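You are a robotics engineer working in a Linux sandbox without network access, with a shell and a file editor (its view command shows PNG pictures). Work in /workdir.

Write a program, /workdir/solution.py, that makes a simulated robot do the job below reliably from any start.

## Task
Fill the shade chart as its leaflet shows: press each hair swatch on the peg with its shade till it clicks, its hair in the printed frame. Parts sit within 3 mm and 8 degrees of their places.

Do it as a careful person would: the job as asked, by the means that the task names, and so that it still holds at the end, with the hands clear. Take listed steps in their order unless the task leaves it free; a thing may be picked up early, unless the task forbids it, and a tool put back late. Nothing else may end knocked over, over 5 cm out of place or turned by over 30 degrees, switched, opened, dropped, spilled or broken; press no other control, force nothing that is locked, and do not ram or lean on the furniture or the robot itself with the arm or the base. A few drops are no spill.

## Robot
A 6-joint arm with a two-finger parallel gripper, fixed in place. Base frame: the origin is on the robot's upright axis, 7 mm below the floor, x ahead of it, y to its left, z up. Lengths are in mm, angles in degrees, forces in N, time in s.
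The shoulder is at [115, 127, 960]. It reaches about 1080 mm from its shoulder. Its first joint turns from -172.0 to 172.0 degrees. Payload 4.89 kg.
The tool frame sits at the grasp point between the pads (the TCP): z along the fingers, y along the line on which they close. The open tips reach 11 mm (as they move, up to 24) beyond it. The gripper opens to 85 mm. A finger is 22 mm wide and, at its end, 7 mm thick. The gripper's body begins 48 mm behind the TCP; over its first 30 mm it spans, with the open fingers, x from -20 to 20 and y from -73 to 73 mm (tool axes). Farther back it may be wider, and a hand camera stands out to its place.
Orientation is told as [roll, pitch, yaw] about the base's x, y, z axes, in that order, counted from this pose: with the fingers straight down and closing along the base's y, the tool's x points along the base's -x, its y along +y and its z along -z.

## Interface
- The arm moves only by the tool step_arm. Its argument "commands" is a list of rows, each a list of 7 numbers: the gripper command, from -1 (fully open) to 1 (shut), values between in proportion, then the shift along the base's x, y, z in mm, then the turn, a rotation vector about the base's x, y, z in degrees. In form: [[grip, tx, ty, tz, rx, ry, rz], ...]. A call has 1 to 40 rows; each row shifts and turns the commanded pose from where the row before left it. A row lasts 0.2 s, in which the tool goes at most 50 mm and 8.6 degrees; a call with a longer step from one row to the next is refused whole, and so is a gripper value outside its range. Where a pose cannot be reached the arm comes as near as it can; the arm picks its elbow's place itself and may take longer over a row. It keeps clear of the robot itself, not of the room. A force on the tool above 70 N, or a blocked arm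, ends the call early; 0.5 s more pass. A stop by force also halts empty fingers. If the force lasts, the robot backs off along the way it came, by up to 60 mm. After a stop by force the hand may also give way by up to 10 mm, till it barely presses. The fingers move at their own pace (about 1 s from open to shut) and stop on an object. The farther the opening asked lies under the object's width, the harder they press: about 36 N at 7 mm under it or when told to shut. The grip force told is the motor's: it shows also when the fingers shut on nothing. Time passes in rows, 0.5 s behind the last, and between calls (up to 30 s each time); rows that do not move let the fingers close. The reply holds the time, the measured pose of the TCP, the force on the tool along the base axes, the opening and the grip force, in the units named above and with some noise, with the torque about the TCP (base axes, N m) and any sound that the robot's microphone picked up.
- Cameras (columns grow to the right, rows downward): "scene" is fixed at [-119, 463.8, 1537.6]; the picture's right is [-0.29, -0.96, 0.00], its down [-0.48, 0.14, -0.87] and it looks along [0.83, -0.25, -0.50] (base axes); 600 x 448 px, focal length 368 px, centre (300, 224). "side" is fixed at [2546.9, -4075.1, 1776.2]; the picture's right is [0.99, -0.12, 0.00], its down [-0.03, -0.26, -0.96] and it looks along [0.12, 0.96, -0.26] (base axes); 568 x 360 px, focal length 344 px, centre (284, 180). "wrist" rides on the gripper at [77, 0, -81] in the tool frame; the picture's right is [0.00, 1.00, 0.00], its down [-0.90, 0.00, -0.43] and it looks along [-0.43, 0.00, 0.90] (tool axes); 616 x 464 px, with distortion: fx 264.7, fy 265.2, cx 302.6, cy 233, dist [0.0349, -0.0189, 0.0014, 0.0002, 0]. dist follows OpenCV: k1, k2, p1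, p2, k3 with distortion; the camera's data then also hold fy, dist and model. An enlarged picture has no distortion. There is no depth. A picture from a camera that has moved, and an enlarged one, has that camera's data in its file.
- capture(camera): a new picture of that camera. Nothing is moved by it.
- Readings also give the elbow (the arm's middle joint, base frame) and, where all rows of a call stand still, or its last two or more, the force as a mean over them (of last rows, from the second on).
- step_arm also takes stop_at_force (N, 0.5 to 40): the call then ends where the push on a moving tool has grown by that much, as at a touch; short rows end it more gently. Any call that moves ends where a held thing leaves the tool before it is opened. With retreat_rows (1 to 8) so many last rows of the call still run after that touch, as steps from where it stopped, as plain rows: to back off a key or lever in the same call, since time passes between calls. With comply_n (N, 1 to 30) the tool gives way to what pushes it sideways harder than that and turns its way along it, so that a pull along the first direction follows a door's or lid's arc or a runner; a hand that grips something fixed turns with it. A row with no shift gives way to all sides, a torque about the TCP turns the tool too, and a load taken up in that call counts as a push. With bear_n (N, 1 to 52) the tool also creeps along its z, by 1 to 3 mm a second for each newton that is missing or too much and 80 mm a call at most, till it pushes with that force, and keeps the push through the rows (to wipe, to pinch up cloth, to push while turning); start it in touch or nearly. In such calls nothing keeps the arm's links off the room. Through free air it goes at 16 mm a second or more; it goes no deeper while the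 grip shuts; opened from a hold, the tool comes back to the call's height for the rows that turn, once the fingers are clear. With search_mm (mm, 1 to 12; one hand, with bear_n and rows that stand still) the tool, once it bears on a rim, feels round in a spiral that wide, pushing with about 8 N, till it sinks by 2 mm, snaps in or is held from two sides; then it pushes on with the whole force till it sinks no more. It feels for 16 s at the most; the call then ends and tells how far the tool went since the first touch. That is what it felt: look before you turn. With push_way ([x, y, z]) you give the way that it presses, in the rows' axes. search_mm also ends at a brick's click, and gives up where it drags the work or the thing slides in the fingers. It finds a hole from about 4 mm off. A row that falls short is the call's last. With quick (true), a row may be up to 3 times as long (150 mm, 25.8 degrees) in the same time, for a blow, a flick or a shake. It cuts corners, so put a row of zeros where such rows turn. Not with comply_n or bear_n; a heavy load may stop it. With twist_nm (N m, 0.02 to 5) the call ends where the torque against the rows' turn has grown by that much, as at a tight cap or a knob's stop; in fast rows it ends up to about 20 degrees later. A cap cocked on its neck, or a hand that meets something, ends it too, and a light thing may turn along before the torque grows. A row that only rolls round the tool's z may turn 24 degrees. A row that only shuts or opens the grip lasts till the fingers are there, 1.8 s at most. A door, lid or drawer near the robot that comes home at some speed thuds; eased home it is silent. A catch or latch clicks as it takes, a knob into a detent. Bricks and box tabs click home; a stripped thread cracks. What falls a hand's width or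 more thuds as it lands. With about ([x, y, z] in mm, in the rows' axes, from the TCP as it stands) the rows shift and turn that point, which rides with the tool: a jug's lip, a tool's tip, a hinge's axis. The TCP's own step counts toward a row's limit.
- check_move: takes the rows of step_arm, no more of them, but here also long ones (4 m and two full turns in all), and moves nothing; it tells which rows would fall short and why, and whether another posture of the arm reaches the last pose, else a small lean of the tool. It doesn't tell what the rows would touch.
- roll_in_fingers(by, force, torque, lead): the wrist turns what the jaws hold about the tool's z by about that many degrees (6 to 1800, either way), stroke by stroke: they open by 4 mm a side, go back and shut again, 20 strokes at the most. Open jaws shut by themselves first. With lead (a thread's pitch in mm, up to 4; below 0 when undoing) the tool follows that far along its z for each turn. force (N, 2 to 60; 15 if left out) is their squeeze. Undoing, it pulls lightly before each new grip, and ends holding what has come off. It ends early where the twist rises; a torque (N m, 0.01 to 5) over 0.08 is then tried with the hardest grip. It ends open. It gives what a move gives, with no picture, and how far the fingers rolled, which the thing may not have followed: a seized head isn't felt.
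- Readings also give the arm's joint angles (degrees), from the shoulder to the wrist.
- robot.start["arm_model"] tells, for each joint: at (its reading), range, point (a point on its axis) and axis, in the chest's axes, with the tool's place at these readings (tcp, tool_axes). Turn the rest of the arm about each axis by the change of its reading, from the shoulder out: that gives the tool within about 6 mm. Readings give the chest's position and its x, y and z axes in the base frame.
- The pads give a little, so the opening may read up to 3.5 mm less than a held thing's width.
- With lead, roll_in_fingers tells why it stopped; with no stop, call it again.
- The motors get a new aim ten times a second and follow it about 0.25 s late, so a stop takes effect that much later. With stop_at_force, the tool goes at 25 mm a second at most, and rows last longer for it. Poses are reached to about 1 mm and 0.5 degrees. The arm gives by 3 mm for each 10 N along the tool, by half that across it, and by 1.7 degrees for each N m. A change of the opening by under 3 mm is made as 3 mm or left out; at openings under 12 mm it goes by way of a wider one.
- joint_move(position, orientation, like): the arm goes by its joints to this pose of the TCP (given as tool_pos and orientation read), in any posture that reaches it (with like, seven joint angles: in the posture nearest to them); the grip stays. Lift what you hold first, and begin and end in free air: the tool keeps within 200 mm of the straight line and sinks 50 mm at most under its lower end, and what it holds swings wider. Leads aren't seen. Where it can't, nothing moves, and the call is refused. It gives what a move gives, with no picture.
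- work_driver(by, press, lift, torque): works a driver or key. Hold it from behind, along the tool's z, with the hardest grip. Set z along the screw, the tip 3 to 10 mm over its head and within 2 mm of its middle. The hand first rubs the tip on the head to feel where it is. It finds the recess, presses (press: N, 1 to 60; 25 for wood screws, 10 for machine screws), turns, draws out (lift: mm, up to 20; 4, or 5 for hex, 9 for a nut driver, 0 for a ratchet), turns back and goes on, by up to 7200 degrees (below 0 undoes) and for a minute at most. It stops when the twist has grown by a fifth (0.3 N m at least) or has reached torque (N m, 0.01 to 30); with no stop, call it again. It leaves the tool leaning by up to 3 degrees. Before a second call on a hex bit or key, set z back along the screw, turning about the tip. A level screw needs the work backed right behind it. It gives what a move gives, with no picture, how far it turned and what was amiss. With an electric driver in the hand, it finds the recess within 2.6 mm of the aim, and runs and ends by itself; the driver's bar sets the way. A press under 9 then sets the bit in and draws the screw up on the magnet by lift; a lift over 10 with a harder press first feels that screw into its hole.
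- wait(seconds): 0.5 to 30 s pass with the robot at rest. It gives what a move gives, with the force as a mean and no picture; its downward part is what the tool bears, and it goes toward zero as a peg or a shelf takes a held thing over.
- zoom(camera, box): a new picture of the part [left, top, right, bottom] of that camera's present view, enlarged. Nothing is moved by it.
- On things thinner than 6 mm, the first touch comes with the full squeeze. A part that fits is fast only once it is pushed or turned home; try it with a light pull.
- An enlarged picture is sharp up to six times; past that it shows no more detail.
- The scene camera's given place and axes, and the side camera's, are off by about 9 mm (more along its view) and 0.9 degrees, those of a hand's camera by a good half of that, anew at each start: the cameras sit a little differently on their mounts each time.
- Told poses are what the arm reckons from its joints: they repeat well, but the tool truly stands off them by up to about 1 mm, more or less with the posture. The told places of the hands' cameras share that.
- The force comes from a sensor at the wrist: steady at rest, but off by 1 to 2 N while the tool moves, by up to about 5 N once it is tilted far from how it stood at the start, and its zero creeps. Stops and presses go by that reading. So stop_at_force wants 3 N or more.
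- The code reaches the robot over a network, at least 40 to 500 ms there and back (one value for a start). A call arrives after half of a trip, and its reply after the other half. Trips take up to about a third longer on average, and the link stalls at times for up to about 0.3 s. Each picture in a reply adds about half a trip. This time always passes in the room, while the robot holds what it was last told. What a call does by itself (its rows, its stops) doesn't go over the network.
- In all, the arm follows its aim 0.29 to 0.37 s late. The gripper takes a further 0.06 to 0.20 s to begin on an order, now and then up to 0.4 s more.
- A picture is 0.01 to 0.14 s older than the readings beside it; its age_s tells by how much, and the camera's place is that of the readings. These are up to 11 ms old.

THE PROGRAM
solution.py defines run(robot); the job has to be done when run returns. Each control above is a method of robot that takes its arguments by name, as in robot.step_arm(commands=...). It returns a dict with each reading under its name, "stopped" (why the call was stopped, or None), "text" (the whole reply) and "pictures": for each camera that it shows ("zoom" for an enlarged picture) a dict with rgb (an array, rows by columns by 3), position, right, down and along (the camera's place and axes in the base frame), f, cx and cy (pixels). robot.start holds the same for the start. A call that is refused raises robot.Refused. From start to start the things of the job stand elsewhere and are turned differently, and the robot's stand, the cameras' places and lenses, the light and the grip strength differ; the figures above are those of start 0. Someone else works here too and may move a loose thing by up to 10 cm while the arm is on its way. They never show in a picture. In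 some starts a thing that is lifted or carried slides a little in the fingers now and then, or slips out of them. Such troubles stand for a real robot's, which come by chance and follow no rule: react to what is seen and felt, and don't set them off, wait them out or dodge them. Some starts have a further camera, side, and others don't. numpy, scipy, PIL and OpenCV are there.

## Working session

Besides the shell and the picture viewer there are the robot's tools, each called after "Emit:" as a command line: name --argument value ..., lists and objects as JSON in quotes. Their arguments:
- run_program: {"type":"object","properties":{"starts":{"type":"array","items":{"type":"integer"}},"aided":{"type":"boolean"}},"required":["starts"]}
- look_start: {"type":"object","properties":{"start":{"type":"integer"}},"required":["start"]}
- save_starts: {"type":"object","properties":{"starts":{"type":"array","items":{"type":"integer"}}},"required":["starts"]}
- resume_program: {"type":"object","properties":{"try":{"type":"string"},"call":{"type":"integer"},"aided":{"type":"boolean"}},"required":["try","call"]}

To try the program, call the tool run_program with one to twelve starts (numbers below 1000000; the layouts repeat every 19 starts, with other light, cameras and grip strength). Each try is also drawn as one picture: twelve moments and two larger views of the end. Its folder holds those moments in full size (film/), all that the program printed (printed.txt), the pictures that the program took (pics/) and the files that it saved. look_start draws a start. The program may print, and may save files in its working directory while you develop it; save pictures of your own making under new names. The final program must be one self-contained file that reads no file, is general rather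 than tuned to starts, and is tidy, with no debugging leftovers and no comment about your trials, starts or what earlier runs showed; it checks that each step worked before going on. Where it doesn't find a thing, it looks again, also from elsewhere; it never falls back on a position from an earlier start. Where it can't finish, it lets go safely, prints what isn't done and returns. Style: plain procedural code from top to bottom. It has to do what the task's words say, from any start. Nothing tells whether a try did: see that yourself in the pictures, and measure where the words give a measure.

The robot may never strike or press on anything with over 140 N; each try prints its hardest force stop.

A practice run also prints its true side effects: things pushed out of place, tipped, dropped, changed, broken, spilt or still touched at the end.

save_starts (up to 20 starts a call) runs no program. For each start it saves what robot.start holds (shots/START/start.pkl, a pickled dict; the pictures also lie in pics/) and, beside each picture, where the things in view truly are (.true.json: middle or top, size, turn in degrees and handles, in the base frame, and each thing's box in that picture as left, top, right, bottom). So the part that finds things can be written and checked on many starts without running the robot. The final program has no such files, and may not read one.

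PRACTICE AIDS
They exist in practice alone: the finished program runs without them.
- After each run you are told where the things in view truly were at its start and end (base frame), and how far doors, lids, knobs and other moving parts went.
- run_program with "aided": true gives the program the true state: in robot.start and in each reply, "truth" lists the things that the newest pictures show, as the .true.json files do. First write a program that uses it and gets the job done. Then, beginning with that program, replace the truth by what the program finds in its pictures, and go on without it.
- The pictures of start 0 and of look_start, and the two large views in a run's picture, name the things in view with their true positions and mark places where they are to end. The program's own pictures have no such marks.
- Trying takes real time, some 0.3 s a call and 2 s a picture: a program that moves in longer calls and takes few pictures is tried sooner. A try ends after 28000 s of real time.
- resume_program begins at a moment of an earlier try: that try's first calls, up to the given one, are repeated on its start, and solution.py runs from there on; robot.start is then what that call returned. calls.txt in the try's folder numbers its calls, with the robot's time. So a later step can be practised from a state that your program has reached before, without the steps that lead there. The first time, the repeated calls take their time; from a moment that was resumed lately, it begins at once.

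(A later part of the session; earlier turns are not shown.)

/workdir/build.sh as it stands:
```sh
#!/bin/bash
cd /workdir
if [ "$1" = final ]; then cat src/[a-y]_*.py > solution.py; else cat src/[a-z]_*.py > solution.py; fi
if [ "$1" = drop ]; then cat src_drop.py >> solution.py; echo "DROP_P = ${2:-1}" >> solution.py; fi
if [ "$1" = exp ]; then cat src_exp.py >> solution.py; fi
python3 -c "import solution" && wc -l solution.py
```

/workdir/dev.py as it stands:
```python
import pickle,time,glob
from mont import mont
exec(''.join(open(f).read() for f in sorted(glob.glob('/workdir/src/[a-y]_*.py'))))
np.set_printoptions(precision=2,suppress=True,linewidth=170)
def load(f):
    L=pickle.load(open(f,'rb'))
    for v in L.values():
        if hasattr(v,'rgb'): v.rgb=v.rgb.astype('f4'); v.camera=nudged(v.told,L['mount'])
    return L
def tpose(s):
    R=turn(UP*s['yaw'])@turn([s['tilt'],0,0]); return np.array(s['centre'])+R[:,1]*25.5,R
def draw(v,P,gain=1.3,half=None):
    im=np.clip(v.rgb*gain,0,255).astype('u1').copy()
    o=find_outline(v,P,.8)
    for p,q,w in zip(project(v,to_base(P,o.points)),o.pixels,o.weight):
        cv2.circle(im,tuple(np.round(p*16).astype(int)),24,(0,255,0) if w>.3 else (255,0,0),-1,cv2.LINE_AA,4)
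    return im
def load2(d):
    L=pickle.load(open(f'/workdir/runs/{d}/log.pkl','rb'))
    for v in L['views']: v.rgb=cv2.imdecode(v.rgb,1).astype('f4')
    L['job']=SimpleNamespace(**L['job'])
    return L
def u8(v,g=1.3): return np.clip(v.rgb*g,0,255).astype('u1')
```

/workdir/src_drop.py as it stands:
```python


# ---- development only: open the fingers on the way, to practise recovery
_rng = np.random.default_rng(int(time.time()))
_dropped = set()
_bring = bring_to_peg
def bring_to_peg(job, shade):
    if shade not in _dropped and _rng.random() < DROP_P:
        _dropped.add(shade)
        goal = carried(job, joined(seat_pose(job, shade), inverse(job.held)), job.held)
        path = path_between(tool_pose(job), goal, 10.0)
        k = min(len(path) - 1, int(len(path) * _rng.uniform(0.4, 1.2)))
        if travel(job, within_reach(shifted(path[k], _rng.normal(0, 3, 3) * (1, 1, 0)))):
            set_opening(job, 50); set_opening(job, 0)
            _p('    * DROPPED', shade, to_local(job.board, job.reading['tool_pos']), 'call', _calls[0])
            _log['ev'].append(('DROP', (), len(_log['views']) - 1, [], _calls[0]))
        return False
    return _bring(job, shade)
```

```bash
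cd /workdir && ./build.sh && cat > calls.sh <<'EOF'
#!/bin/bash
cd /workdir
for d in runs/$1*; do echo -n "$(grep -c 'heard: snap' $d/out.txt)/$(grep -c 'first touch' $d/out.txt) "; done; echo
grep -h "\* call" runs/$1*/out.txt | grep -oE "\['.*\]$|\[\".*\]$" | sed -E 's/-?[0-9.]+/N/g' | sort | uniq -c | sort -rn | cut -c1-150
grep -h PUSH runs/$1*/out.txt | python3 -c "
import sys,re,numpy as np
A=np.array([[float(x) for x in re.findall(r'-?\d+\.?\d*',l)[:5]]+['None' in l] for l in sys.stdin])
for f in np.unique(A[:,0]): B=A[A[:,0]==f]; print('push',f,len(B),'unstopped',B[:,5].sum(),'dz',np.percentile(B[:,1],[0,50,100]),'Fz',np.percentile(B[:,4],[0,50,100]))"
EOF
chmod +x calls.sh
```

```text
1396 solution.py
```

Emit:
run_program --starts '[21,24,27,31,36,37]' --aided true

```text
start 21: the program ran to its end; ended at 349 s after 248 calls; force stops 0; side effects: none; picture: runs/020_start21/film.png
truly, at the start (base frame, mm): shade chart board middle [331.0, 675.0, 756.0], turned 2.0 degrees; hair swatch middle [723.0, 647.0, 754.0], turned 179.0 degrees; hair swatch middle [116.0, 807.0, 754.0], turned 27.0 degrees; hair swatch middle [331.0, 491.0, 754.0], turned -72.0 degrees; hair swatch middle [101.0, 520.0, 754.0], turned -128.0 degrees; hair swatch middle [571.0, 649.0, 754.0], turned 85.0 degrees; hair swatch middle [506.0, 500.0, 754.0], turned 56.0 degrees; hair swatch middle [76.0, 673.0, 754.0], turned -95.0 degrees; hair swatch middle [166.0, 606.0, 754.0], turned -4.0 degrees; hair swatch middle [631.0, 567.0, 754.0], turned 68.0 degrees; hair swatch middle [221.0, 478.0, 754.0], turned -19.0 degrees
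truly, at the end (base frame, mm): shade chart board middle [331.0, 675.0, 756.0], turned 2.0 degrees; hair swatch middle [230.0, 709.0, 768.0], turned 2.0 degrees; hair swatch middle [280.0, 710.0, 768.0], turned 2.0 degrees; hair swatch middle [330.0, 712.0, 768.0], turned 2.0 degrees; hair swatch middle [379.0, 713.0, 768.0], turned 1.0 degrees; hair swatch middle [430.0, 715.0, 768.0], turned 2.0 degrees; hair swatch middle [233.0, 613.0, 768.0], turned 2.0 degrees; hair swatch middle [282.0, 614.0, 768.0], turned 2.0 degrees; hair swatch middle [332.0, 616.0, 768.0], turned 2.0 degrees; hair swatch middle [382.0, 617.0, 768.0], turned 2.0 degrees; hair swatch middle [433.0, 619.0, 768.0], turned 2.0 degrees; shade chart leaflet middle [395.0, 930.0, 878.0], turned 3.0 degrees
The chart is filled.

start 24: the program ran to its end; ended at 422 s after 245 calls; force stops 0; side effects: none; picture: runs/020_start24/film.png
truly, at the start (base frame, mm): shade chart board middle [635.0, 360.0, 741.0], turned -42.0 degrees; hair swatch middle [674.0, 133.0, 739.0], turned -53.0 degrees; hair swatch middle [452.0, 539.0, 739.0], turned 136.0 degrees; hair swatch middle [756.0, 65.0, 739.0], turned -162.0 degrees; hair swatch middle [596.0, 161.0, 739.0], turned -20.0 degrees; hair swatch middle [919.0, 235.0, 739.0], turned 152.0 degrees; hair swatch middle [741.0, 187.0, 739.0], turned -159.0 degrees; hair swatch middle [392.0, 318.0, 739.0], turned 48.0 degrees; hair swatch middle [402.0, 443.0, 739.0], turned -100.0 degrees; hair swatch middle [518.0, 218.0, 739.0], turned -6.0 degrees; hair swatch middle [547.0, 578.0, 739.0], turned -95.0 degrees
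truly, at the end (base frame, mm): shade chart board middle [634.0, 358.0, 741.0], turned -42.0 degrees; hair swatch middle [585.0, 452.0, 753.0], turned -42.0 degrees; hair swatch middle [622.0, 419.0, 753.0], turned -43.0 degrees; hair swatch middle [659.0, 385.0, 753.0], turned -43.0 degrees; hair swatch middle [696.0, 352.0, 753.0], turned -43.0 degrees; hair swatch middle [733.0, 318.0, 753.0], turned -43.0 degrees; hair swatch middle [520.0, 381.0, 753.0], turned -43.0 degrees; hair swatch middle [557.0, 348.0, 753.0], turned -43.0 degrees; hair swatch middle [594.0, 314.0, 753.0], turned -43.0 degrees; hair swatch middle [632.0, 280.0, 753.0], turned -42.0 degrees; hair swatch middle [668.0, 247.0, 753.0], turned -43.0 degrees; shade chart leaflet middle [809.0, 537.0, 863.0], turned -44.0 degrees
The chart is filled.

start 27: the program ran to its end; ended at 376 s after 268 calls; force stops 0; side effects: none; picture: runs/020_start27/film.png
truly, at the start (base frame, mm): shade chart board middle [337.0, 626.0, 754.0], turned -7.0 degrees; hair swatch middle [533.0, 695.0, 752.0], turned 17.0 degrees; hair swatch middle [128.0, 741.0, 752.0], turned -112.0 degrees; hair swatch middle [651.0, 680.0, 752.0], turned 73.0 degrees; hair swatch middle [157.0, 643.0, 752.0], turned 164.0 degrees; hair swatch middle [661.0, 791.0, 752.0], turned -70.0 degrees; hair swatch middle [309.0, 460.0, 752.0], turned -62.0 degrees; hair swatch middle [120.0, 495.0, 752.0], turned -26.0 degrees; hair swatch middle [82.0, 832.0, 752.0], turned -77.0 degrees; hair swatch middle [552.0, 488.0, 752.0], turned -7.0 degrees; hair swatch middle [65.0, 607.0, 752.0], turned -89.0 degrees
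truly, at the end (base frame, mm): shade chart board middle [337.0, 626.0, 754.0], turned -7.0 degrees; hair swatch middle [243.0, 675.0, 766.0], turned -7.0 degrees; hair swatch middle [292.0, 669.0, 766.0], turned -7.0 degrees; hair swatch middle [341.0, 663.0, 766.0], turned -7.0 degrees; hair swatch middle [391.0, 656.0, 766.0], turned -7.0 degrees; hair swatch middle [441.0, 650.0, 766.0], turned -7.0 degrees; hair swatch middle [230.0, 580.0, 766.0], turned -7.0 degrees; hair swatch middle [280.0, 574.0, 766.0], turned -7.0 degrees; hair swatch middle [330.0, 567.0, 766.0], turned -7.0 degrees; hair swatch middle [379.0, 561.0, 766.0], turned -7.0 degrees; hair swatch middle [429.0, 555.0, 766.0], turned -7.0 degrees; shade chart leaflet middle [355.0, 891.0, 876.0], turned -5.0 degrees
The chart is filled.

start 31: the program ran to its end; ended at 478 s after 266 calls; force stops 0; side effects: none; picture: runs/020_start31/film.png
truly, at the start (base frame, mm): shade chart board middle [390.0, 766.0, 752.0], turned -8.0 degrees; hair swatch middle [658.0, 825.0, 749.0], turned 172.0 degrees; hair swatch middle [153.0, 971.0, 749.0], turned 69.0 degrees; hair swatch middle [485.0, 575.0, 749.0], turned -99.0 degrees; hair swatch middle [262.0, 586.0, 749.0], turned 58.0 degrees; hair swatch middle [349.0, 586.0, 749.0], turned -94.0 degrees; hair swatch middle [681.0, 665.0, 749.0], turned 131.0 degrees; hair swatch middle [165.0, 797.0, 749.0], turned 177.0 degrees; hair swatch middle [182.0, 686.0, 749.0], turned 155.0 degrees; hair swatch middle [583.0, 679.0, 749.0], turned -172.0 degrees; hair swatch middle [184.0, 888.0, 749.0], turned -10.0 degrees
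truly, at the end (base frame, mm): shade chart board middle [390.0, 765.0, 752.0], turned -8.0 degrees; hair swatch middle [296.0, 816.0, 764.0], turned -9.0 degrees; hair swatch middle [346.0, 808.0, 764.0], turned -8.0 degrees; hair swatch middle [395.0, 801.0, 764.0], turned -8.0 degrees; hair swatch middle [445.0, 794.0, 764.0], turned -9.0 degrees; hair swatch middle [494.0, 786.0, 764.0], turned -9.0 degrees; hair swatch middle [282.0, 721.0, 764.0], turned -8.0 degrees; hair swatch middle [332.0, 713.0, 764.0], turned -9.0 degrees; hair swatch middle [381.0, 706.0, 764.0], turned -9.0 degrees; hair swatch middle [431.0, 699.0, 764.0], turned -8.0 degrees; hair swatch middle [480.0, 691.0, 764.0], turned -8.0 degrees; shade chart leaflet middle [439.0, 998.0, 873.0], turned -6.0 degrees
The chart is filled.

start 36: the program ran to its end; ended at 458 s after 245 calls; force stops 0; side effects: none; picture: runs/020_start36/film.png
truly, at the start (base frame, mm): shade chart board middle [707.0, 438.0, 745.0], turned -40.0 degrees; hair swatch middle [914.0, 387.0, 743.0], turned 124.0 degrees; hair swatch middle [463.0, 399.0, 743.0], turned 10.0 degrees; hair swatch middle [864.0, 133.0, 743.0], turned 112.0 degrees; hair swatch middle [599.0, 606.0, 743.0], turned 125.0 degrees; hair swatch middle [602.0, 307.0, 743.0], turned 146.0 degrees; hair swatch middle [1007.0, 344.0, 743.0], turned 85.0 degrees; hair swatch middle [527.0, 323.0, 743.0], turned 17.0 degrees; hair swatch middle [380.0, 453.0, 743.0], turned -91.0 degrees; hair swatch middle [859.0, 268.0, 743.0], turned 170.0 degrees; hair swatch middle [520.0, 628.0, 743.0], turned -45.0 degrees
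truly, at the end (base frame, mm): shade chart board middle [707.0, 437.0, 745.0], turned -40.0 degrees; hair swatch middle [654.0, 529.0, 757.0], turned -41.0 degrees; hair swatch middle [692.0, 497.0, 757.0], turned -40.0 degrees; hair swatch middle [731.0, 465.0, 757.0], turned -40.0 degrees; hair swatch middle [769.0, 433.0, 757.0], turned -41.0 degrees; hair swatch middle [807.0, 401.0, 757.0], turned -40.0 degrees; hair swatch middle [592.0, 456.0, 757.0], turned -40.0 degrees; hair swatch middle [631.0, 424.0, 757.0], turned -40.0 degrees; hair swatch middle [669.0, 391.0, 757.0], turned -40.0 degrees; hair swatch middle [707.0, 359.0, 757.0], turned -40.0 degrees; hair swatch middle [746.0, 327.0, 757.0], turned -40.0 degrees; shade chart leaflet middle [855.0, 630.0, 867.0], turned -38.0 degrees
The chart is filled.

start 37: the program ran to its end; ended at 350 s after 231 calls; force stops 0; side effects: none; picture: runs/020_start37/film.png
truly, at the start (base frame, mm): shade chart board middle [605.0, 367.0, 757.0], turned -43.0 degrees; hair swatch middle [800.0, 245.0, 755.0], turned -42.0 degrees; hair swatch middle [501.0, 504.0, 755.0], turned -33.0 degrees; hair swatch middle [773.0, 116.0, 755.0], turned -70.0 degrees; hair swatch middle [504.0, 605.0, 755.0], turned 135.0 degrees; hair swatch middle [558.0, 140.0, 755.0], turned 158.0 degrees; hair swatch middle [660.0, 143.0, 755.0], turned -95.0 degrees; hair swatch middle [405.0, 510.0, 755.0], turned 22.0 degrees; hair swatch middle [388.0, 289.0, 755.0], turned -161.0 degrees; hair swatch middle [891.0, 222.0, 755.0], turned 173.0 degrees; hair swatch middle [310.0, 409.0, 755.0], turned 24.0 degrees
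truly, at the end (base frame, mm): shade chart board middle [605.0, 367.0, 757.0], turned -43.0 degrees; hair swatch middle [557.0, 461.0, 770.0], turned -42.0 degrees; hair swatch middle [593.0, 427.0, 770.0], turned -42.0 degrees; hair swatch middle [630.0, 393.0, 770.0], turned -42.0 degrees; hair swatch middle [667.0, 359.0, 770.0], turned -42.0 degrees; hair swatch middle [704.0, 326.0, 770.0], turned -42.0 degrees; hair swatch middle [492.0, 391.0, 770.0], turned -42.0 degrees; hair swatch middle [528.0, 357.0, 770.0], turned -42.0 degrees; hair swatch middle [565.0, 323.0, 770.0], turned -43.0 degrees; hair swatch middle [602.0, 289.0, 770.0], turned -43.0 degrees; hair swatch middle [639.0, 255.0, 770.0], turned -42.0 degrees; shade chart leaflet middle [766.0, 533.0, 879.0], turned -42.0 degrees
The chart is filled.
```

```bash
cd /workdir && python3 story.py 020 2; ./calls.sh 020
```

```text
== runs/020_start21
5V OK G(ri1.5 D) TAKE-FAIL63 I67(100/98 r-0 d2 h9) G(ri1.5 D) ok
== runs/020_start24
5N OK G(sp8 ri1.5 D) TAKE-FAIL31 I37(100/100 r-1 d2 h9) G(sp8 ri1.5 D) ok
== runs/020_start27
10P OK G(pi30 ri1.5) rest I54(98/92 r0 d2 h9) G(ri1.5 D) ok
7R OK G(ri1.5 D) TAKE-FAIL63 I68(100/98 r0 d2 h9) G(ri1.5 D) ok
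== runs/020_start31
1N OK G(pi-24 ri1.5) rest I32(100/77 r1 d2 h9) G(ri1.5 D) ok
5N OK G(pi3 ro-15 ri8) rest I40(100/97 r-1 d2 h9) G(ri1.5 D) ok
== runs/020_start36
MINT OK G(pi-18 ri1.5) rest I50(100/99 r-0 d2 h10) G(ri1.5 D) ok
== runs/020_start37
10/1 10/2 10/0 10/1 10/1 10/1 
     59 ['heard: snap', "stopped in row N: the force on the tool changed by as much as was asked; the commanded pose now lies on the row's line, as fa
     57 ["stopped in row N: the force on the tool changed by as much as was asked; the commanded pose now lies on the row's line, as far along as the 
      5 ['the tool went since the first touch: [N, N, N]', 'stopped in row N: it sank and bears again, or is held from two sides; the commanded pose i
      1 ['the tool went since the first touch: [N, N, N]', 'heard: snap', 'stopped in row N: it sank and bears again, or is held from two sides; the c
push 9.0 60 unstopped 0.0 dz [-11.3  -8.5  -3.5] Fz [-8.7  0.8  2.5]
push 28.0 54 unstopped 0.0 dz [-1.8  -1.25 -0.1 ] Fz [-0.4   2.25  5.3 ]
push 40.0 1 unstopped 0.0 dz [-1.3 -1.3 -1.3] Fz [2.2 2.2 2.2]
```

```bash
cd /workdir && cat build.sh && ./build.sh final && wc -l solution.py && sed -n 1,420p solution.py
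```

```text
#!/bin/bash
cd /workdir
if [ "$1" = final ]; then cat src/[a-y]_*.py > solution.py; else cat src/[a-z]_*.py > solution.py; fi
if [ "$1" = drop ]; then cat src_drop.py >> solution.py; echo "DROP_P = ${2:-1}" >> solution.py; fi
if [ "$1" = exp ]; then cat src_exp.py >> solution.py; fi
python3 -c "import solution" && wc -l solution.py
1330 solution.py
1330 solution.py
"""Fill the shade chart: press each hair swatch on the peg that has its shade.

All seeing is done with the hand camera, which is first calibrated on the chart's printed frames.
A pose is a pair (position, rotation matrix) in the base frame. Lengths are in mm, angles in degrees.
"""
import re
from functools import cache
from itertools import product
from types import SimpleNamespace

import cv2
import numpy as np
from scipy.linalg import block_diag
from scipy.optimize import least_squares, linear_sum_assignment
from scipy.spatial.transform import Rotation

UP = np.array([0.0, 0.0, 1.0])
FINGERS_DOWN = np.diag([-1.0, 1.0, -1.0])

# The chart, seen from the middle of its face: x along the rows, y toward the title.
# The places are listed in the order of the leaflet's steps.
BOARD_HALF = np.array([135.0, 114.0])
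BOARD_THICKNESS = 14.0
BOARD_BOX = np.array([[*-BOARD_HALF, -BOARD_THICKNESS], [*BOARD_HALF, 0.0]])
PEG_HEIGHT = 8.0
PEG_BOX = np.array([[-6.0, -3.0, 0.0], [6.0, 3.0, PEG_HEIGHT]])
PEGS = np.array([[x, y, 0.0] for y in (62.0, -34.0) for x in (-100.0, -50.0, 0.0, 50.0, 100.0)])
FRAME_FROM_PEG = np.array([0.0, -37.0, 0.0])
FRAME_HALF = np.array([12.6, 24.6])
CHIP_FROM_PEG = np.array([-15.5, 20.5, 0.0])
CHIP_HALF = np.array([6.5, 7.5])

# Each shade's code and the colour of its chip. Colours are shares of the chart's white.
CHIP_COLOURS = {
    "1N": (0.23, 0.21, 0.22), "5N": (0.41, 0.30, 0.26), "6C": (0.86, 0.44, 0.24), "9G": (0.97, 0.76, 0.42),
    "10P": (1.14, 1.07, 0.98), "MINT": (0.30, 0.76, 0.54), "7R": (0.76, 0.23, 0.23), "5V": (0.47, 0.28, 0.57),
    "BLUE": (0.26, 0.39, 0.82), "PINK": (1.07, 0.45, 0.73),
}
TABLE_GREY = 0.65

# A swatch, seen from the middle of its block: the hair runs along -y, the code is on the +z face.
# A row of HAIR is a cross-section: y, half width, half thickness.
BLOCK_HALF = np.array([12.0, 9.0, 9.0])
BLOCK_ROUNDING = 1.5
HAIR = np.array([[-60.0, 4.7, 2.1], [-52.0, 8.3, 3.7], [-44.0, 10.6, 4.9], [-36.0, 11.55, 5.65],
                 [-27.0, 10.95, 5.75], [-18.0, 9.0, 5.25], [-9.0, 7.1, 4.35]])
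HAIR_MIDDLE = np.array([0.0, -34.0, -3.4])
BLOCK_BOX = np.array([-BLOCK_HALF, BLOCK_HALF])
HAIR_BOX = np.array([[-11.0, -60.0, -9.0], [11.0, -9.0, 2.4]])
SWATCH_BOX = np.array([[-12.0, -60.0, -9.0], [12.0, 9.0, 9.0]])

# The leaflet's stand, seen from the middle of its front edge; its face leans back.
LEAFLET_SIZE = np.array([420.0, 193.0, 265.0])
LEAFLET_SLOPE = 62.0

# The arm: the first joint's axis at shoulder height, the wrist's offsets and how far it may stretch.
ARM_ROOT = np.array([60.0, 0.0, 960.0])
TOOL_LENGTH = 242.0
WRIST_LINK = 100.0
WRIST_SIDE = 134.0
MAX_STRETCH = 810.0
MAX_ROLL = 170.0
ARM_GIVE = 0.3

# The hand behind its fingers, as boxes in the tool's axes: knuckles, camera, cable box and wrist.
HAND_BOXES = np.array([[[-20, -70, -78], [20, 70, -48]], [[-14, -45, -48], [14, 45, -20]],
                       [[60, -17, -115], [100, 17, -70]], [[-62, -40, -115], [60, 40, -72]],
                       [[-55, -55, -290], [55, 55, -115]]])
FINGER_LINK = 57.15
FULL_OPENING = 85.0
WORK_OPENING = 36.0
RELEASE_PLAY = 8
GRASP_DEPTH = 17.0
PITCHES = sorted({*range(-18, 19, 3), *range(-48, 49, 6)})
TIP_CLEARANCE = 2.2
CARRY_HEIGHT = 45.0
WORK_RADIUS = 430.0

# The hand camera in the tool's axes, and a line of sight midway between the picture's top and the fingers.
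CAMERA_PLACE = np.array([77.0, 0.0, -81.0])
CLEAR_SIGHT = np.array([-0.2, 0.0, 0.98])


# ---------------------------------------------------------------- geometry

def turn(vector):
    """The rotation matrix of a rotation vector."""
    return Rotation.from_rotvec(vector, degrees=True).as_matrix()


def turn_vector(rotation):
    return Rotation.from_matrix(rotation).as_rotvec(degrees=True)


def heading(angle):
    return np.array([np.cos(np.radians(angle)), np.sin(np.radians(angle)), 0.0])


def bearing(vector):
    return np.degrees(np.arctan2(vector[1], vector[0]))


def wrap(angle):
    return (angle + 180.0) % 360.0 - 180.0


def unit(vectors):
    return vectors / np.maximum(np.linalg.norm(vectors, axis=-1, keepdims=True), 1e-9)


def to_base(pose, points):
    return pose[0] + np.asarray(points, float) @ pose[1].T


def to_local(pose, points):
    return (np.asarray(points, float) - pose[0]) @ pose[1]


def joined(pose, inner):
    """The base pose of a pose that is given in another's axes."""
    return to_base(pose, inner[0]), pose[1] @ inner[1]


def inverse(pose):
    return -pose[0] @ pose[1], pose[1].T


def offset_from(pose, other):
    """The shift and turn, in the pose's own axes, that lead from it to the other."""
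    return np.append(to_local(pose, other[0]), turn_vector(pose[1].T @ other[1]))


def shifted(pose, shift):
    return pose[0] + shift, pose[1]


def nudged(pose, step):
    """The pose shifted by step[:3] and turned by step[3:], both in its own axes."""
    return to_base(pose, step[:3]), pose[1] @ turn(step[3:])


def grid(xs, ys, z=0.0):
    x, y = np.meshgrid(xs, ys)
    return np.stack([x, y, np.full(x.shape, z)], axis=-1)


def box_points(box, spacing=np.inf):
    """Points that fill a box (low corner, high corner); just its corners if no spacing is given."""
    lines = [np.linspace(low, high, 2 + int((high - low) / spacing)) for low, high in zip(*box)]
    return np.stack(np.meshgrid(*lines), axis=-1).reshape(-1, 3)


def box_gaps(box, points):
    """How far each point lies outside a box; below 0 inside."""
    beyond = np.maximum(box[0] - points, points - box[1])
    return np.linalg.norm(np.maximum(beyond, 0), axis=-1) + np.minimum(beyond.max(axis=-1), 0)


def circle(middle, radius):
    return np.array([middle + radius * heading(angle) for angle in range(0, 360, 30)])


# ---------------------------------------------------------------- pictures

def make_view(picture, mount):
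    told = picture["position"], np.column_stack([picture[axis] for axis in ("right", "down", "along")])
    return SimpleNamespace(rgb=picture["rgb"].astype(np.float32), told=told, camera=nudged(told, mount),
                           f=picture["f"], centre=np.array([picture["cx"], picture["cy"]]) - 0.5)


def project(view, points):
    local = to_local(view.camera, points)
    return view.centre + view.f * local[..., :2] / np.maximum(local[..., 2:], 1.0)


def blurred(view, sigma):
    return SimpleNamespace(**{**vars(view), "rgb": cv2.GaussianBlur(view.rgb, (0, 0), sigma)})


def colours_at(view, points):
    """The picture's colours at a 2-D array of points; NaN outside the picture."""
    pixels = np.clip(project(view, points), -9, 9999).astype(np.float32)
    return cv2.remap(view.rgb, pixels, None, cv2.INTER_LINEAR, borderValue=(np.nan,) * 3)


def pixels_per_mm(view, point):
    return view.f / np.linalg.norm(point - view.camera[0])


def triangulate(views, pixels):
    """The points where the rays of matching pixels in two views meet, and by how much the rays miss."""
    first, second = (np.insert((np.asarray(own) - view.centre) / view.f, 2, 1.0, axis=-1) @ view.camera[1].T
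                     for view, own in zip(views, pixels))
    normal, baseline = np.cross(first, second), views[1].camera[0] - views[0].camera[0]
    depth = (np.cross(baseline, second) * normal).sum(axis=-1) / ((normal ** 2).sum(axis=-1) + 1e-12)
    return views[0].camera[0] + first * depth[..., None], np.abs(unit(normal) @ baseline)


# ---------------------------------------------------------------- the chart

def chart_drawing(cell, seated):
    """A coarse drawing of the chart, its seated swatches and a margin of table; the rows run along +y."""
    half = np.array([150, 130])
    patches = [(np.zeros(3), BOARD_HALF, 0.25), (np.array([0, -8, 0]), (132, 103), 1.0)]
    for peg, (shade, colour) in zip(PEGS, CHIP_COLOURS.items()):
        chip = peg + CHIP_FROM_PEG
        patches += [(peg, (6, 3), 0.2), (chip, CHIP_HALF, colour), (chip + (22, 0, 0), (11, 5), 0.7)]
        if shade in seated:
            patches.append((peg + HAIR_MIDDLE, (9, 25), colour))
    drawing = np.full((2 * half[1], 2 * half[0], 3), TABLE_GREY, np.float32)
    for middle, size, colour in patches:
        (left, low), (right, high) = np.round([half + middle[:2] - size, half + middle[:2] + size]).astype(int)
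        drawing[low:high, left:right] = colour
    drawing = cv2.resize(drawing, None, fx=1 / cell, fy=1 / cell, interpolation=cv2.INTER_AREA)
    return cv2.GaussianBlur(drawing, (0, 0), 0.7)


def spot_board(view, near, radius, yaws, seated=()):
    """The chart's rough pose on the level of a point and within a radius of it, with the match's score."""
    drawing = chart_drawing(5, seated)
    rows, columns = drawing.shape[:2]
    points = grid(*[np.arange(-radius - 150.0, radius + 150.0, 5.0)] * 2)
    soft = blurred(view, 3.0 * pixels_per_mm(view, near))
    grey = np.median(view.rgb, axis=(0, 1)) + 1.0
    best = None, -2.0
    for yaw in yaws:
        plane = near, turn(UP * yaw)
        flat = np.nan_to_num(colours_at(soft, to_base(plane, points)) / grey, nan=1.0)
        _, score, _, (column, row) = cv2.minMaxLoc(cv2.matchTemplate(flat, drawing, cv2.TM_CCOEFF_NORMED))
        if score > best[1]:
            middle = (points[row, column] + points[row + rows - 1, column + columns - 1]) / 2
            best = (to_base(plane, middle), plane[1]), score
    return best


def frame_marks():
    """Points on the straight parts of the printed frames, and the directions across the lines there."""
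    marks = [([side * FRAME_HALF[0], y, 0], [1, 0, 0]) for side in (-1, 1) for y in (-14, -5, 5, 14)]
    marks += [([x, side * FRAME_HALF[1], 0], [0, 1, 0]) for side in (-1, 1) for x in (-3, 3)]
    points, across = np.array(marks, float).transpose(1, 0, 2)
    return (PEGS[:, None] + FRAME_FROM_PEG + points).reshape(-1, 3), np.tile(across, (len(PEGS), 1))


def find_frame_lines(view, board, within):
    """The frame marks whose thin dark line shows near where it is expected: marks, pixels, pixel normals."""
    points, across = frame_marks()
    along = np.cross(across, UP)
    line = max(1.0, 2.0 / pixels_per_mm(view, board[0]))
    step = line / 8
    offsets = np.arange(-within - line, within + line, step)
    scans = points[:, None] + across[:, None] * offsets[:, None]
    grey = np.mean([colours_at(view, to_base(board, scans + along[:, None] * t)).mean(axis=2)
                    for t in np.linspace(-2, 2, 7)], axis=0)
    grey = cv2.GaussianBlur(grey, (11, 1), 2.0)
    depth = np.nan_to_num(1.0 - grey[:, 8:-8] / (np.minimum(grey[:, :-16], grey[:, 16:]) + 1.0))
    rows = np.flatnonzero(depth.max(axis=1) > 0.06)
    window = depth[rows].argmax(axis=1)[:, None] + np.arange(17)
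    profile = grey[rows[:, None], window]
    weight = np.maximum(np.minimum(profile[:, :1], profile[:, -1:]) - profile, 0.0) ** 2 + 1e-6
    found = points[rows] + across[rows] * ((weight * offsets[window]).sum(axis=1) / weight.sum(axis=1))[:, None]
    pixels = project(view, to_base(board, found))
    tangent = unit(project(view, to_base(board, found + along[rows])) - pixels)
    return points[rows], pixels, tangent[:, ::-1] * (1, -1)


def line_misfits(view, board, lines):
    marks, pixels, normals = lines
    return ((project(view, to_base(board, marks)) - pixels) * normals).sum(axis=1) / pixels_per_mm(view, board[0])


def fit_board(view, board):
    """Refine the chart's pose as one view sees it. Returns the pose and the frame lines that agree with it."""
    for within in (6.0, 3.0, 1.0):
        lines = find_frame_lines(view, board, within)
        stiffness = np.array([0.02, 0.02, 0.02, within, within, 0.1])
        step = least_squares(lambda x: np.append(line_misfits(view, nudged(board, x), lines), stiffness * x),
                             np.zeros(6), loss="cauchy", f_scale=within / 6).x
        board = nudged(board, step)
    agree = np.abs(line_misfits(view, board, lines)) < 0.4
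    return board, [part[agree] for part in lines]


def solve_mount(sightings, board):
    """The camera's offset from its told pose and the level chart's pose, from (view, frame lines) pairs."""
    def misfits(x):
        for view, _ in sightings:
            view.camera = nudged(view.told, x[:6])
        pose = x[6:9], turn(UP * x[9])
        return np.concatenate([line_misfits(view, pose, lines) for view, lines in sightings] + [0.02 * x[:6]])

    x = least_squares(misfits, np.r_[np.zeros(6), board[0], bearing(board[1][:, 0])]).x
    return x[:6], (x[6:9], turn(UP * x[9])), np.std(misfits(x))


def read_shades(views, board):
    """The shade of each place on the chart, from its chip, and how far off the worst chip's colour is."""
    def colours(view, offset):
        patches = PEGS[:, None] + offset + box_points([(-3, -3, 0), (3, 3, 0)], 1)
        return np.median(np.nan_to_num(colours_at(view, to_base(board, patches))), axis=1)

    chips = np.median([colours(view, CHIP_FROM_PEG) / (colours(view, FRAME_FROM_PEG) + 1.0) for view in views], axis=0)
    gaps = np.linalg.norm(chips[:, None] - np.array(list(CHIP_COLOURS.values())), axis=2)
    places, columns = linear_sum_assignment(gaps ** 2)
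    return [list(CHIP_COLOURS)[column] for column in columns], gaps[places, columns].max()


# ---------------------------------------------------------------- the leaflet

def stereo_points(views):
    """The points of fine detail that two views both show."""
    sift = cv2.SIFT_create(contrastThreshold=0.02)
    keys, codes = zip(*[sift.detectAndCompute(cv2.normalize(view.rgb.mean(axis=2), None, 0, 255, cv2.NORM_MINMAX,
                                                            cv2.CV_8U), None) for view in views])
    if not all(keys):
        return np.empty((0, 3))
    pairs = cv2.BFMatcher(crossCheck=True).match(*codes)
    points, misses = triangulate(views, ([keys[0][pair.queryIdx].pt for pair in pairs],
                                         [keys[1][pair.trainIdx].pt for pair in pairs]))
    return points[misses < 2.0]


def fit_leaflet(points, table):
    """The pose of the leaflet whose sloping face holds the most of the points, or None."""
    points = points[np.abs(points[:, 2] - table - 20 - LEAFLET_SIZE[2] / 2) < LEAFLET_SIZE[2] / 2 - 15]
    best = 40, None
    for yaw in range(0, 360 if len(points) else 0):
        local = to_local((UP * table, turn(UP * yaw)), points)
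        front = local[:, 1] - local[:, 2] / np.tan(np.radians(LEAFLET_SLOPE))
        together = np.abs(front[:, None] - front) < 4.0
        face = together[together.sum(axis=1).argmax()]
        if face.sum() > best[0]:
            along = local[face, 0]
            covered = np.abs(along - along[:, None] - LEAFLET_SIZE[0] / 2) <= LEAFLET_SIZE[0] / 2
            along = along[covered[covered.sum(axis=1).argmax()]]
            middle = turn(UP * yaw) @ [(along.min() + along.max()) / 2, np.median(front[face]), table]
            best = face.sum(), (middle, turn(UP * yaw)) if np.ptp(along) > LEAFLET_SIZE[0] - 60 else None
    return best[1]


# ---------------------------------------------------------------- the swatches

def hair_section(y):
    return [np.interp(y, HAIR[:, 0], HAIR[:, column]) for column in (1, 2)]


def hair_surface(y, angle):
    width, thickness = hair_section(y)
    return np.stack(np.broadcast_arrays(width * np.cos(angle), y, HAIR_MIDDLE[2] + thickness * np.sin(angle)), axis=-1)


def hair_outline(eye):
    """Points on the hair's outline and root as seen from eye, and the directions across the outline there."""
    y, angle = np.meshgrid(np.arange(-56.5, -11.0, 2.0), np.radians(np.arange(0, 360, 3)), indexing="ij")
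    points = hair_surface(y, angle)
    normals = unit(np.cross(hair_surface(y + 0.1, angle) - points, hair_surface(y, angle + 0.01) - points))
    facing = ((eye - points) * normals).sum(axis=-1) > 0
    rim = facing != np.roll(facing, 1, axis=1)
    around = np.radians(np.arange(0, 360, 15))
    root = hair_surface(HAIR[-1, 0], around)
    root_normals = unit(np.cross(eye - root, hair_surface(HAIR[-1, 0], around + 0.01) - root))
    shows = facing[-1, ::5] & (unit(eye)[1] < -0.3)
    tip = hair_surface(HAIR[0, 0], np.radians([50, 70, 90, 110, 130]) * np.sign((HAIR[0, 0] - eye[1]) * -eye[2]))
    return (np.vstack([points[rim], root[shows], tip]),
            np.vstack([normals[rim], root_normals[shows], np.tile([0.0, -1.0, 0.0], (len(tip), 1))]))


def block_outline(eye):
    """Points on the block's outline as seen from eye, and the outward directions there."""
    points, normals = [], []
    for along, first, second in (np.roll(np.eye(3), k, axis=0) for k in range(3)):
        for a, b in ((first, second), (first, -second), (-first, second), (-first, -second)):
            edge = (a + b) * (BLOCK_HALF - BLOCK_ROUNDING)
            if ((eye - edge) @ a > 0) != ((eye - edge) @ b > 0):
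                normal = unit(np.cross(along, eye - edge))
                normal *= np.sign(normal @ (a + b))
                points += [edge + BLOCK_ROUNDING * normal + t * along * BLOCK_HALF for t in np.linspace(-0.8, 0.8, 9)]
                normals += [normal] * 9
    return np.array(points), np.array(normals)


def inside_swatch(points):
    width, thickness = hair_section(points[..., 1])
    in_hair = np.hypot(points[..., 0] / width, (points[..., 2] - HAIR_MIDDLE[2]) / thickness) < 0.95
    in_block = (np.abs(points) < BLOCK_HALF - 0.6).all(axis=-1)
    return in_block | (in_hair & (points[..., 1] > HAIR[0, 0] + 1) & (points[..., 1] < 0))


def find_outline(view, swatch, within):
    """Look for the nearest clear edge across each visible point of a swatch's expected outline."""
    eye = to_local(swatch, view.camera[0])
    block, hair = block_outline(eye), hair_outline(eye)
    points, normals = np.vstack([block[0], hair[0]]), np.vstack([block[1], hair[1]])
    on_block = np.arange(len(points)) < len(block[0])
    sight = unit(eye - points)
    shows = ~inside_swatch(points[:, None] + sight[:, None] * np.arange(2.0, 60.0, 2.0)[:, None]).any(axis=1)
    normals = unit(normals - sight * (normals * sight).sum(axis=1, keepdims=True))
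    points, normals, on_block = points[shows], normals[shows], on_block[shows]

    scale = pixels_per_mm(view, swatch[0])
    pixels = project(view, to_base(swatch, points))
    across = project(view, to_base(swatch, points + normals)) - pixels
    along = project(view, to_base(swatch, points + np.cross(normals, sight[shows]))) - pixels
    step = max(0.4, within / 3, 1.5 / scale) / 5
    offsets = step * np.arange(-int(within / step) - 6, int(within / step) + 7)
    scans = pixels[:, None] + across[:, None] * offsets[:, None]
    rgb = np.mean([cv2.remap(view.rgb, (scans + t * along[:, None]).astype(np.float32), None, cv2.INTER_LINEAR,
                             borderValue=(np.nan,) * 3) for t in np.linspace(-0.8, 0.8, 7)], axis=0)
    grey = rgb.mean(axis=2, keepdims=True)
    # Brightness counts for less on the hair, whose strands are light and dark.
    brightness = grey / (grey.mean(axis=1, keepdims=True) + 20.0) * np.where(on_block, 1.0, 0.4)[:, None, None]
    tones = np.concatenate([brightness, 3.0 * (rgb - grey) / (grey + 20.0)], axis=2)
    count = len(offsets) - 10
    change = sum(tones[:, k:k + count] - tones[:, 10 - k:10 - k + count] for k in (0, 1, 2, 2, 3, 3, 4, 4)) / 8
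    contrast = np.nan_to_num(np.linalg.norm(change, axis=2))
    before, here, after = contrast[:, :-2], contrast[:, 1:-1], contrast[:, 2:]
    # Edges that are dark on the block's side count for little: they are mostly its printed code.
    enough = np.where(on_block[:, None], np.where(change[:, 1:-1, 0] < 0, 0.1, 0.25), 0.6)
    merit = np.minimum(here, enough) * (1 - 0.5 * (offsets[6:-6] / within) ** 2) * (here >= np.maximum(before, after))
    pick = np.arange(len(points)), merit.argmax(axis=1)
    fraction = (after - before)[pick] / np.maximum(2 * (2 * here - before - after)[pick], 1e-6)
```

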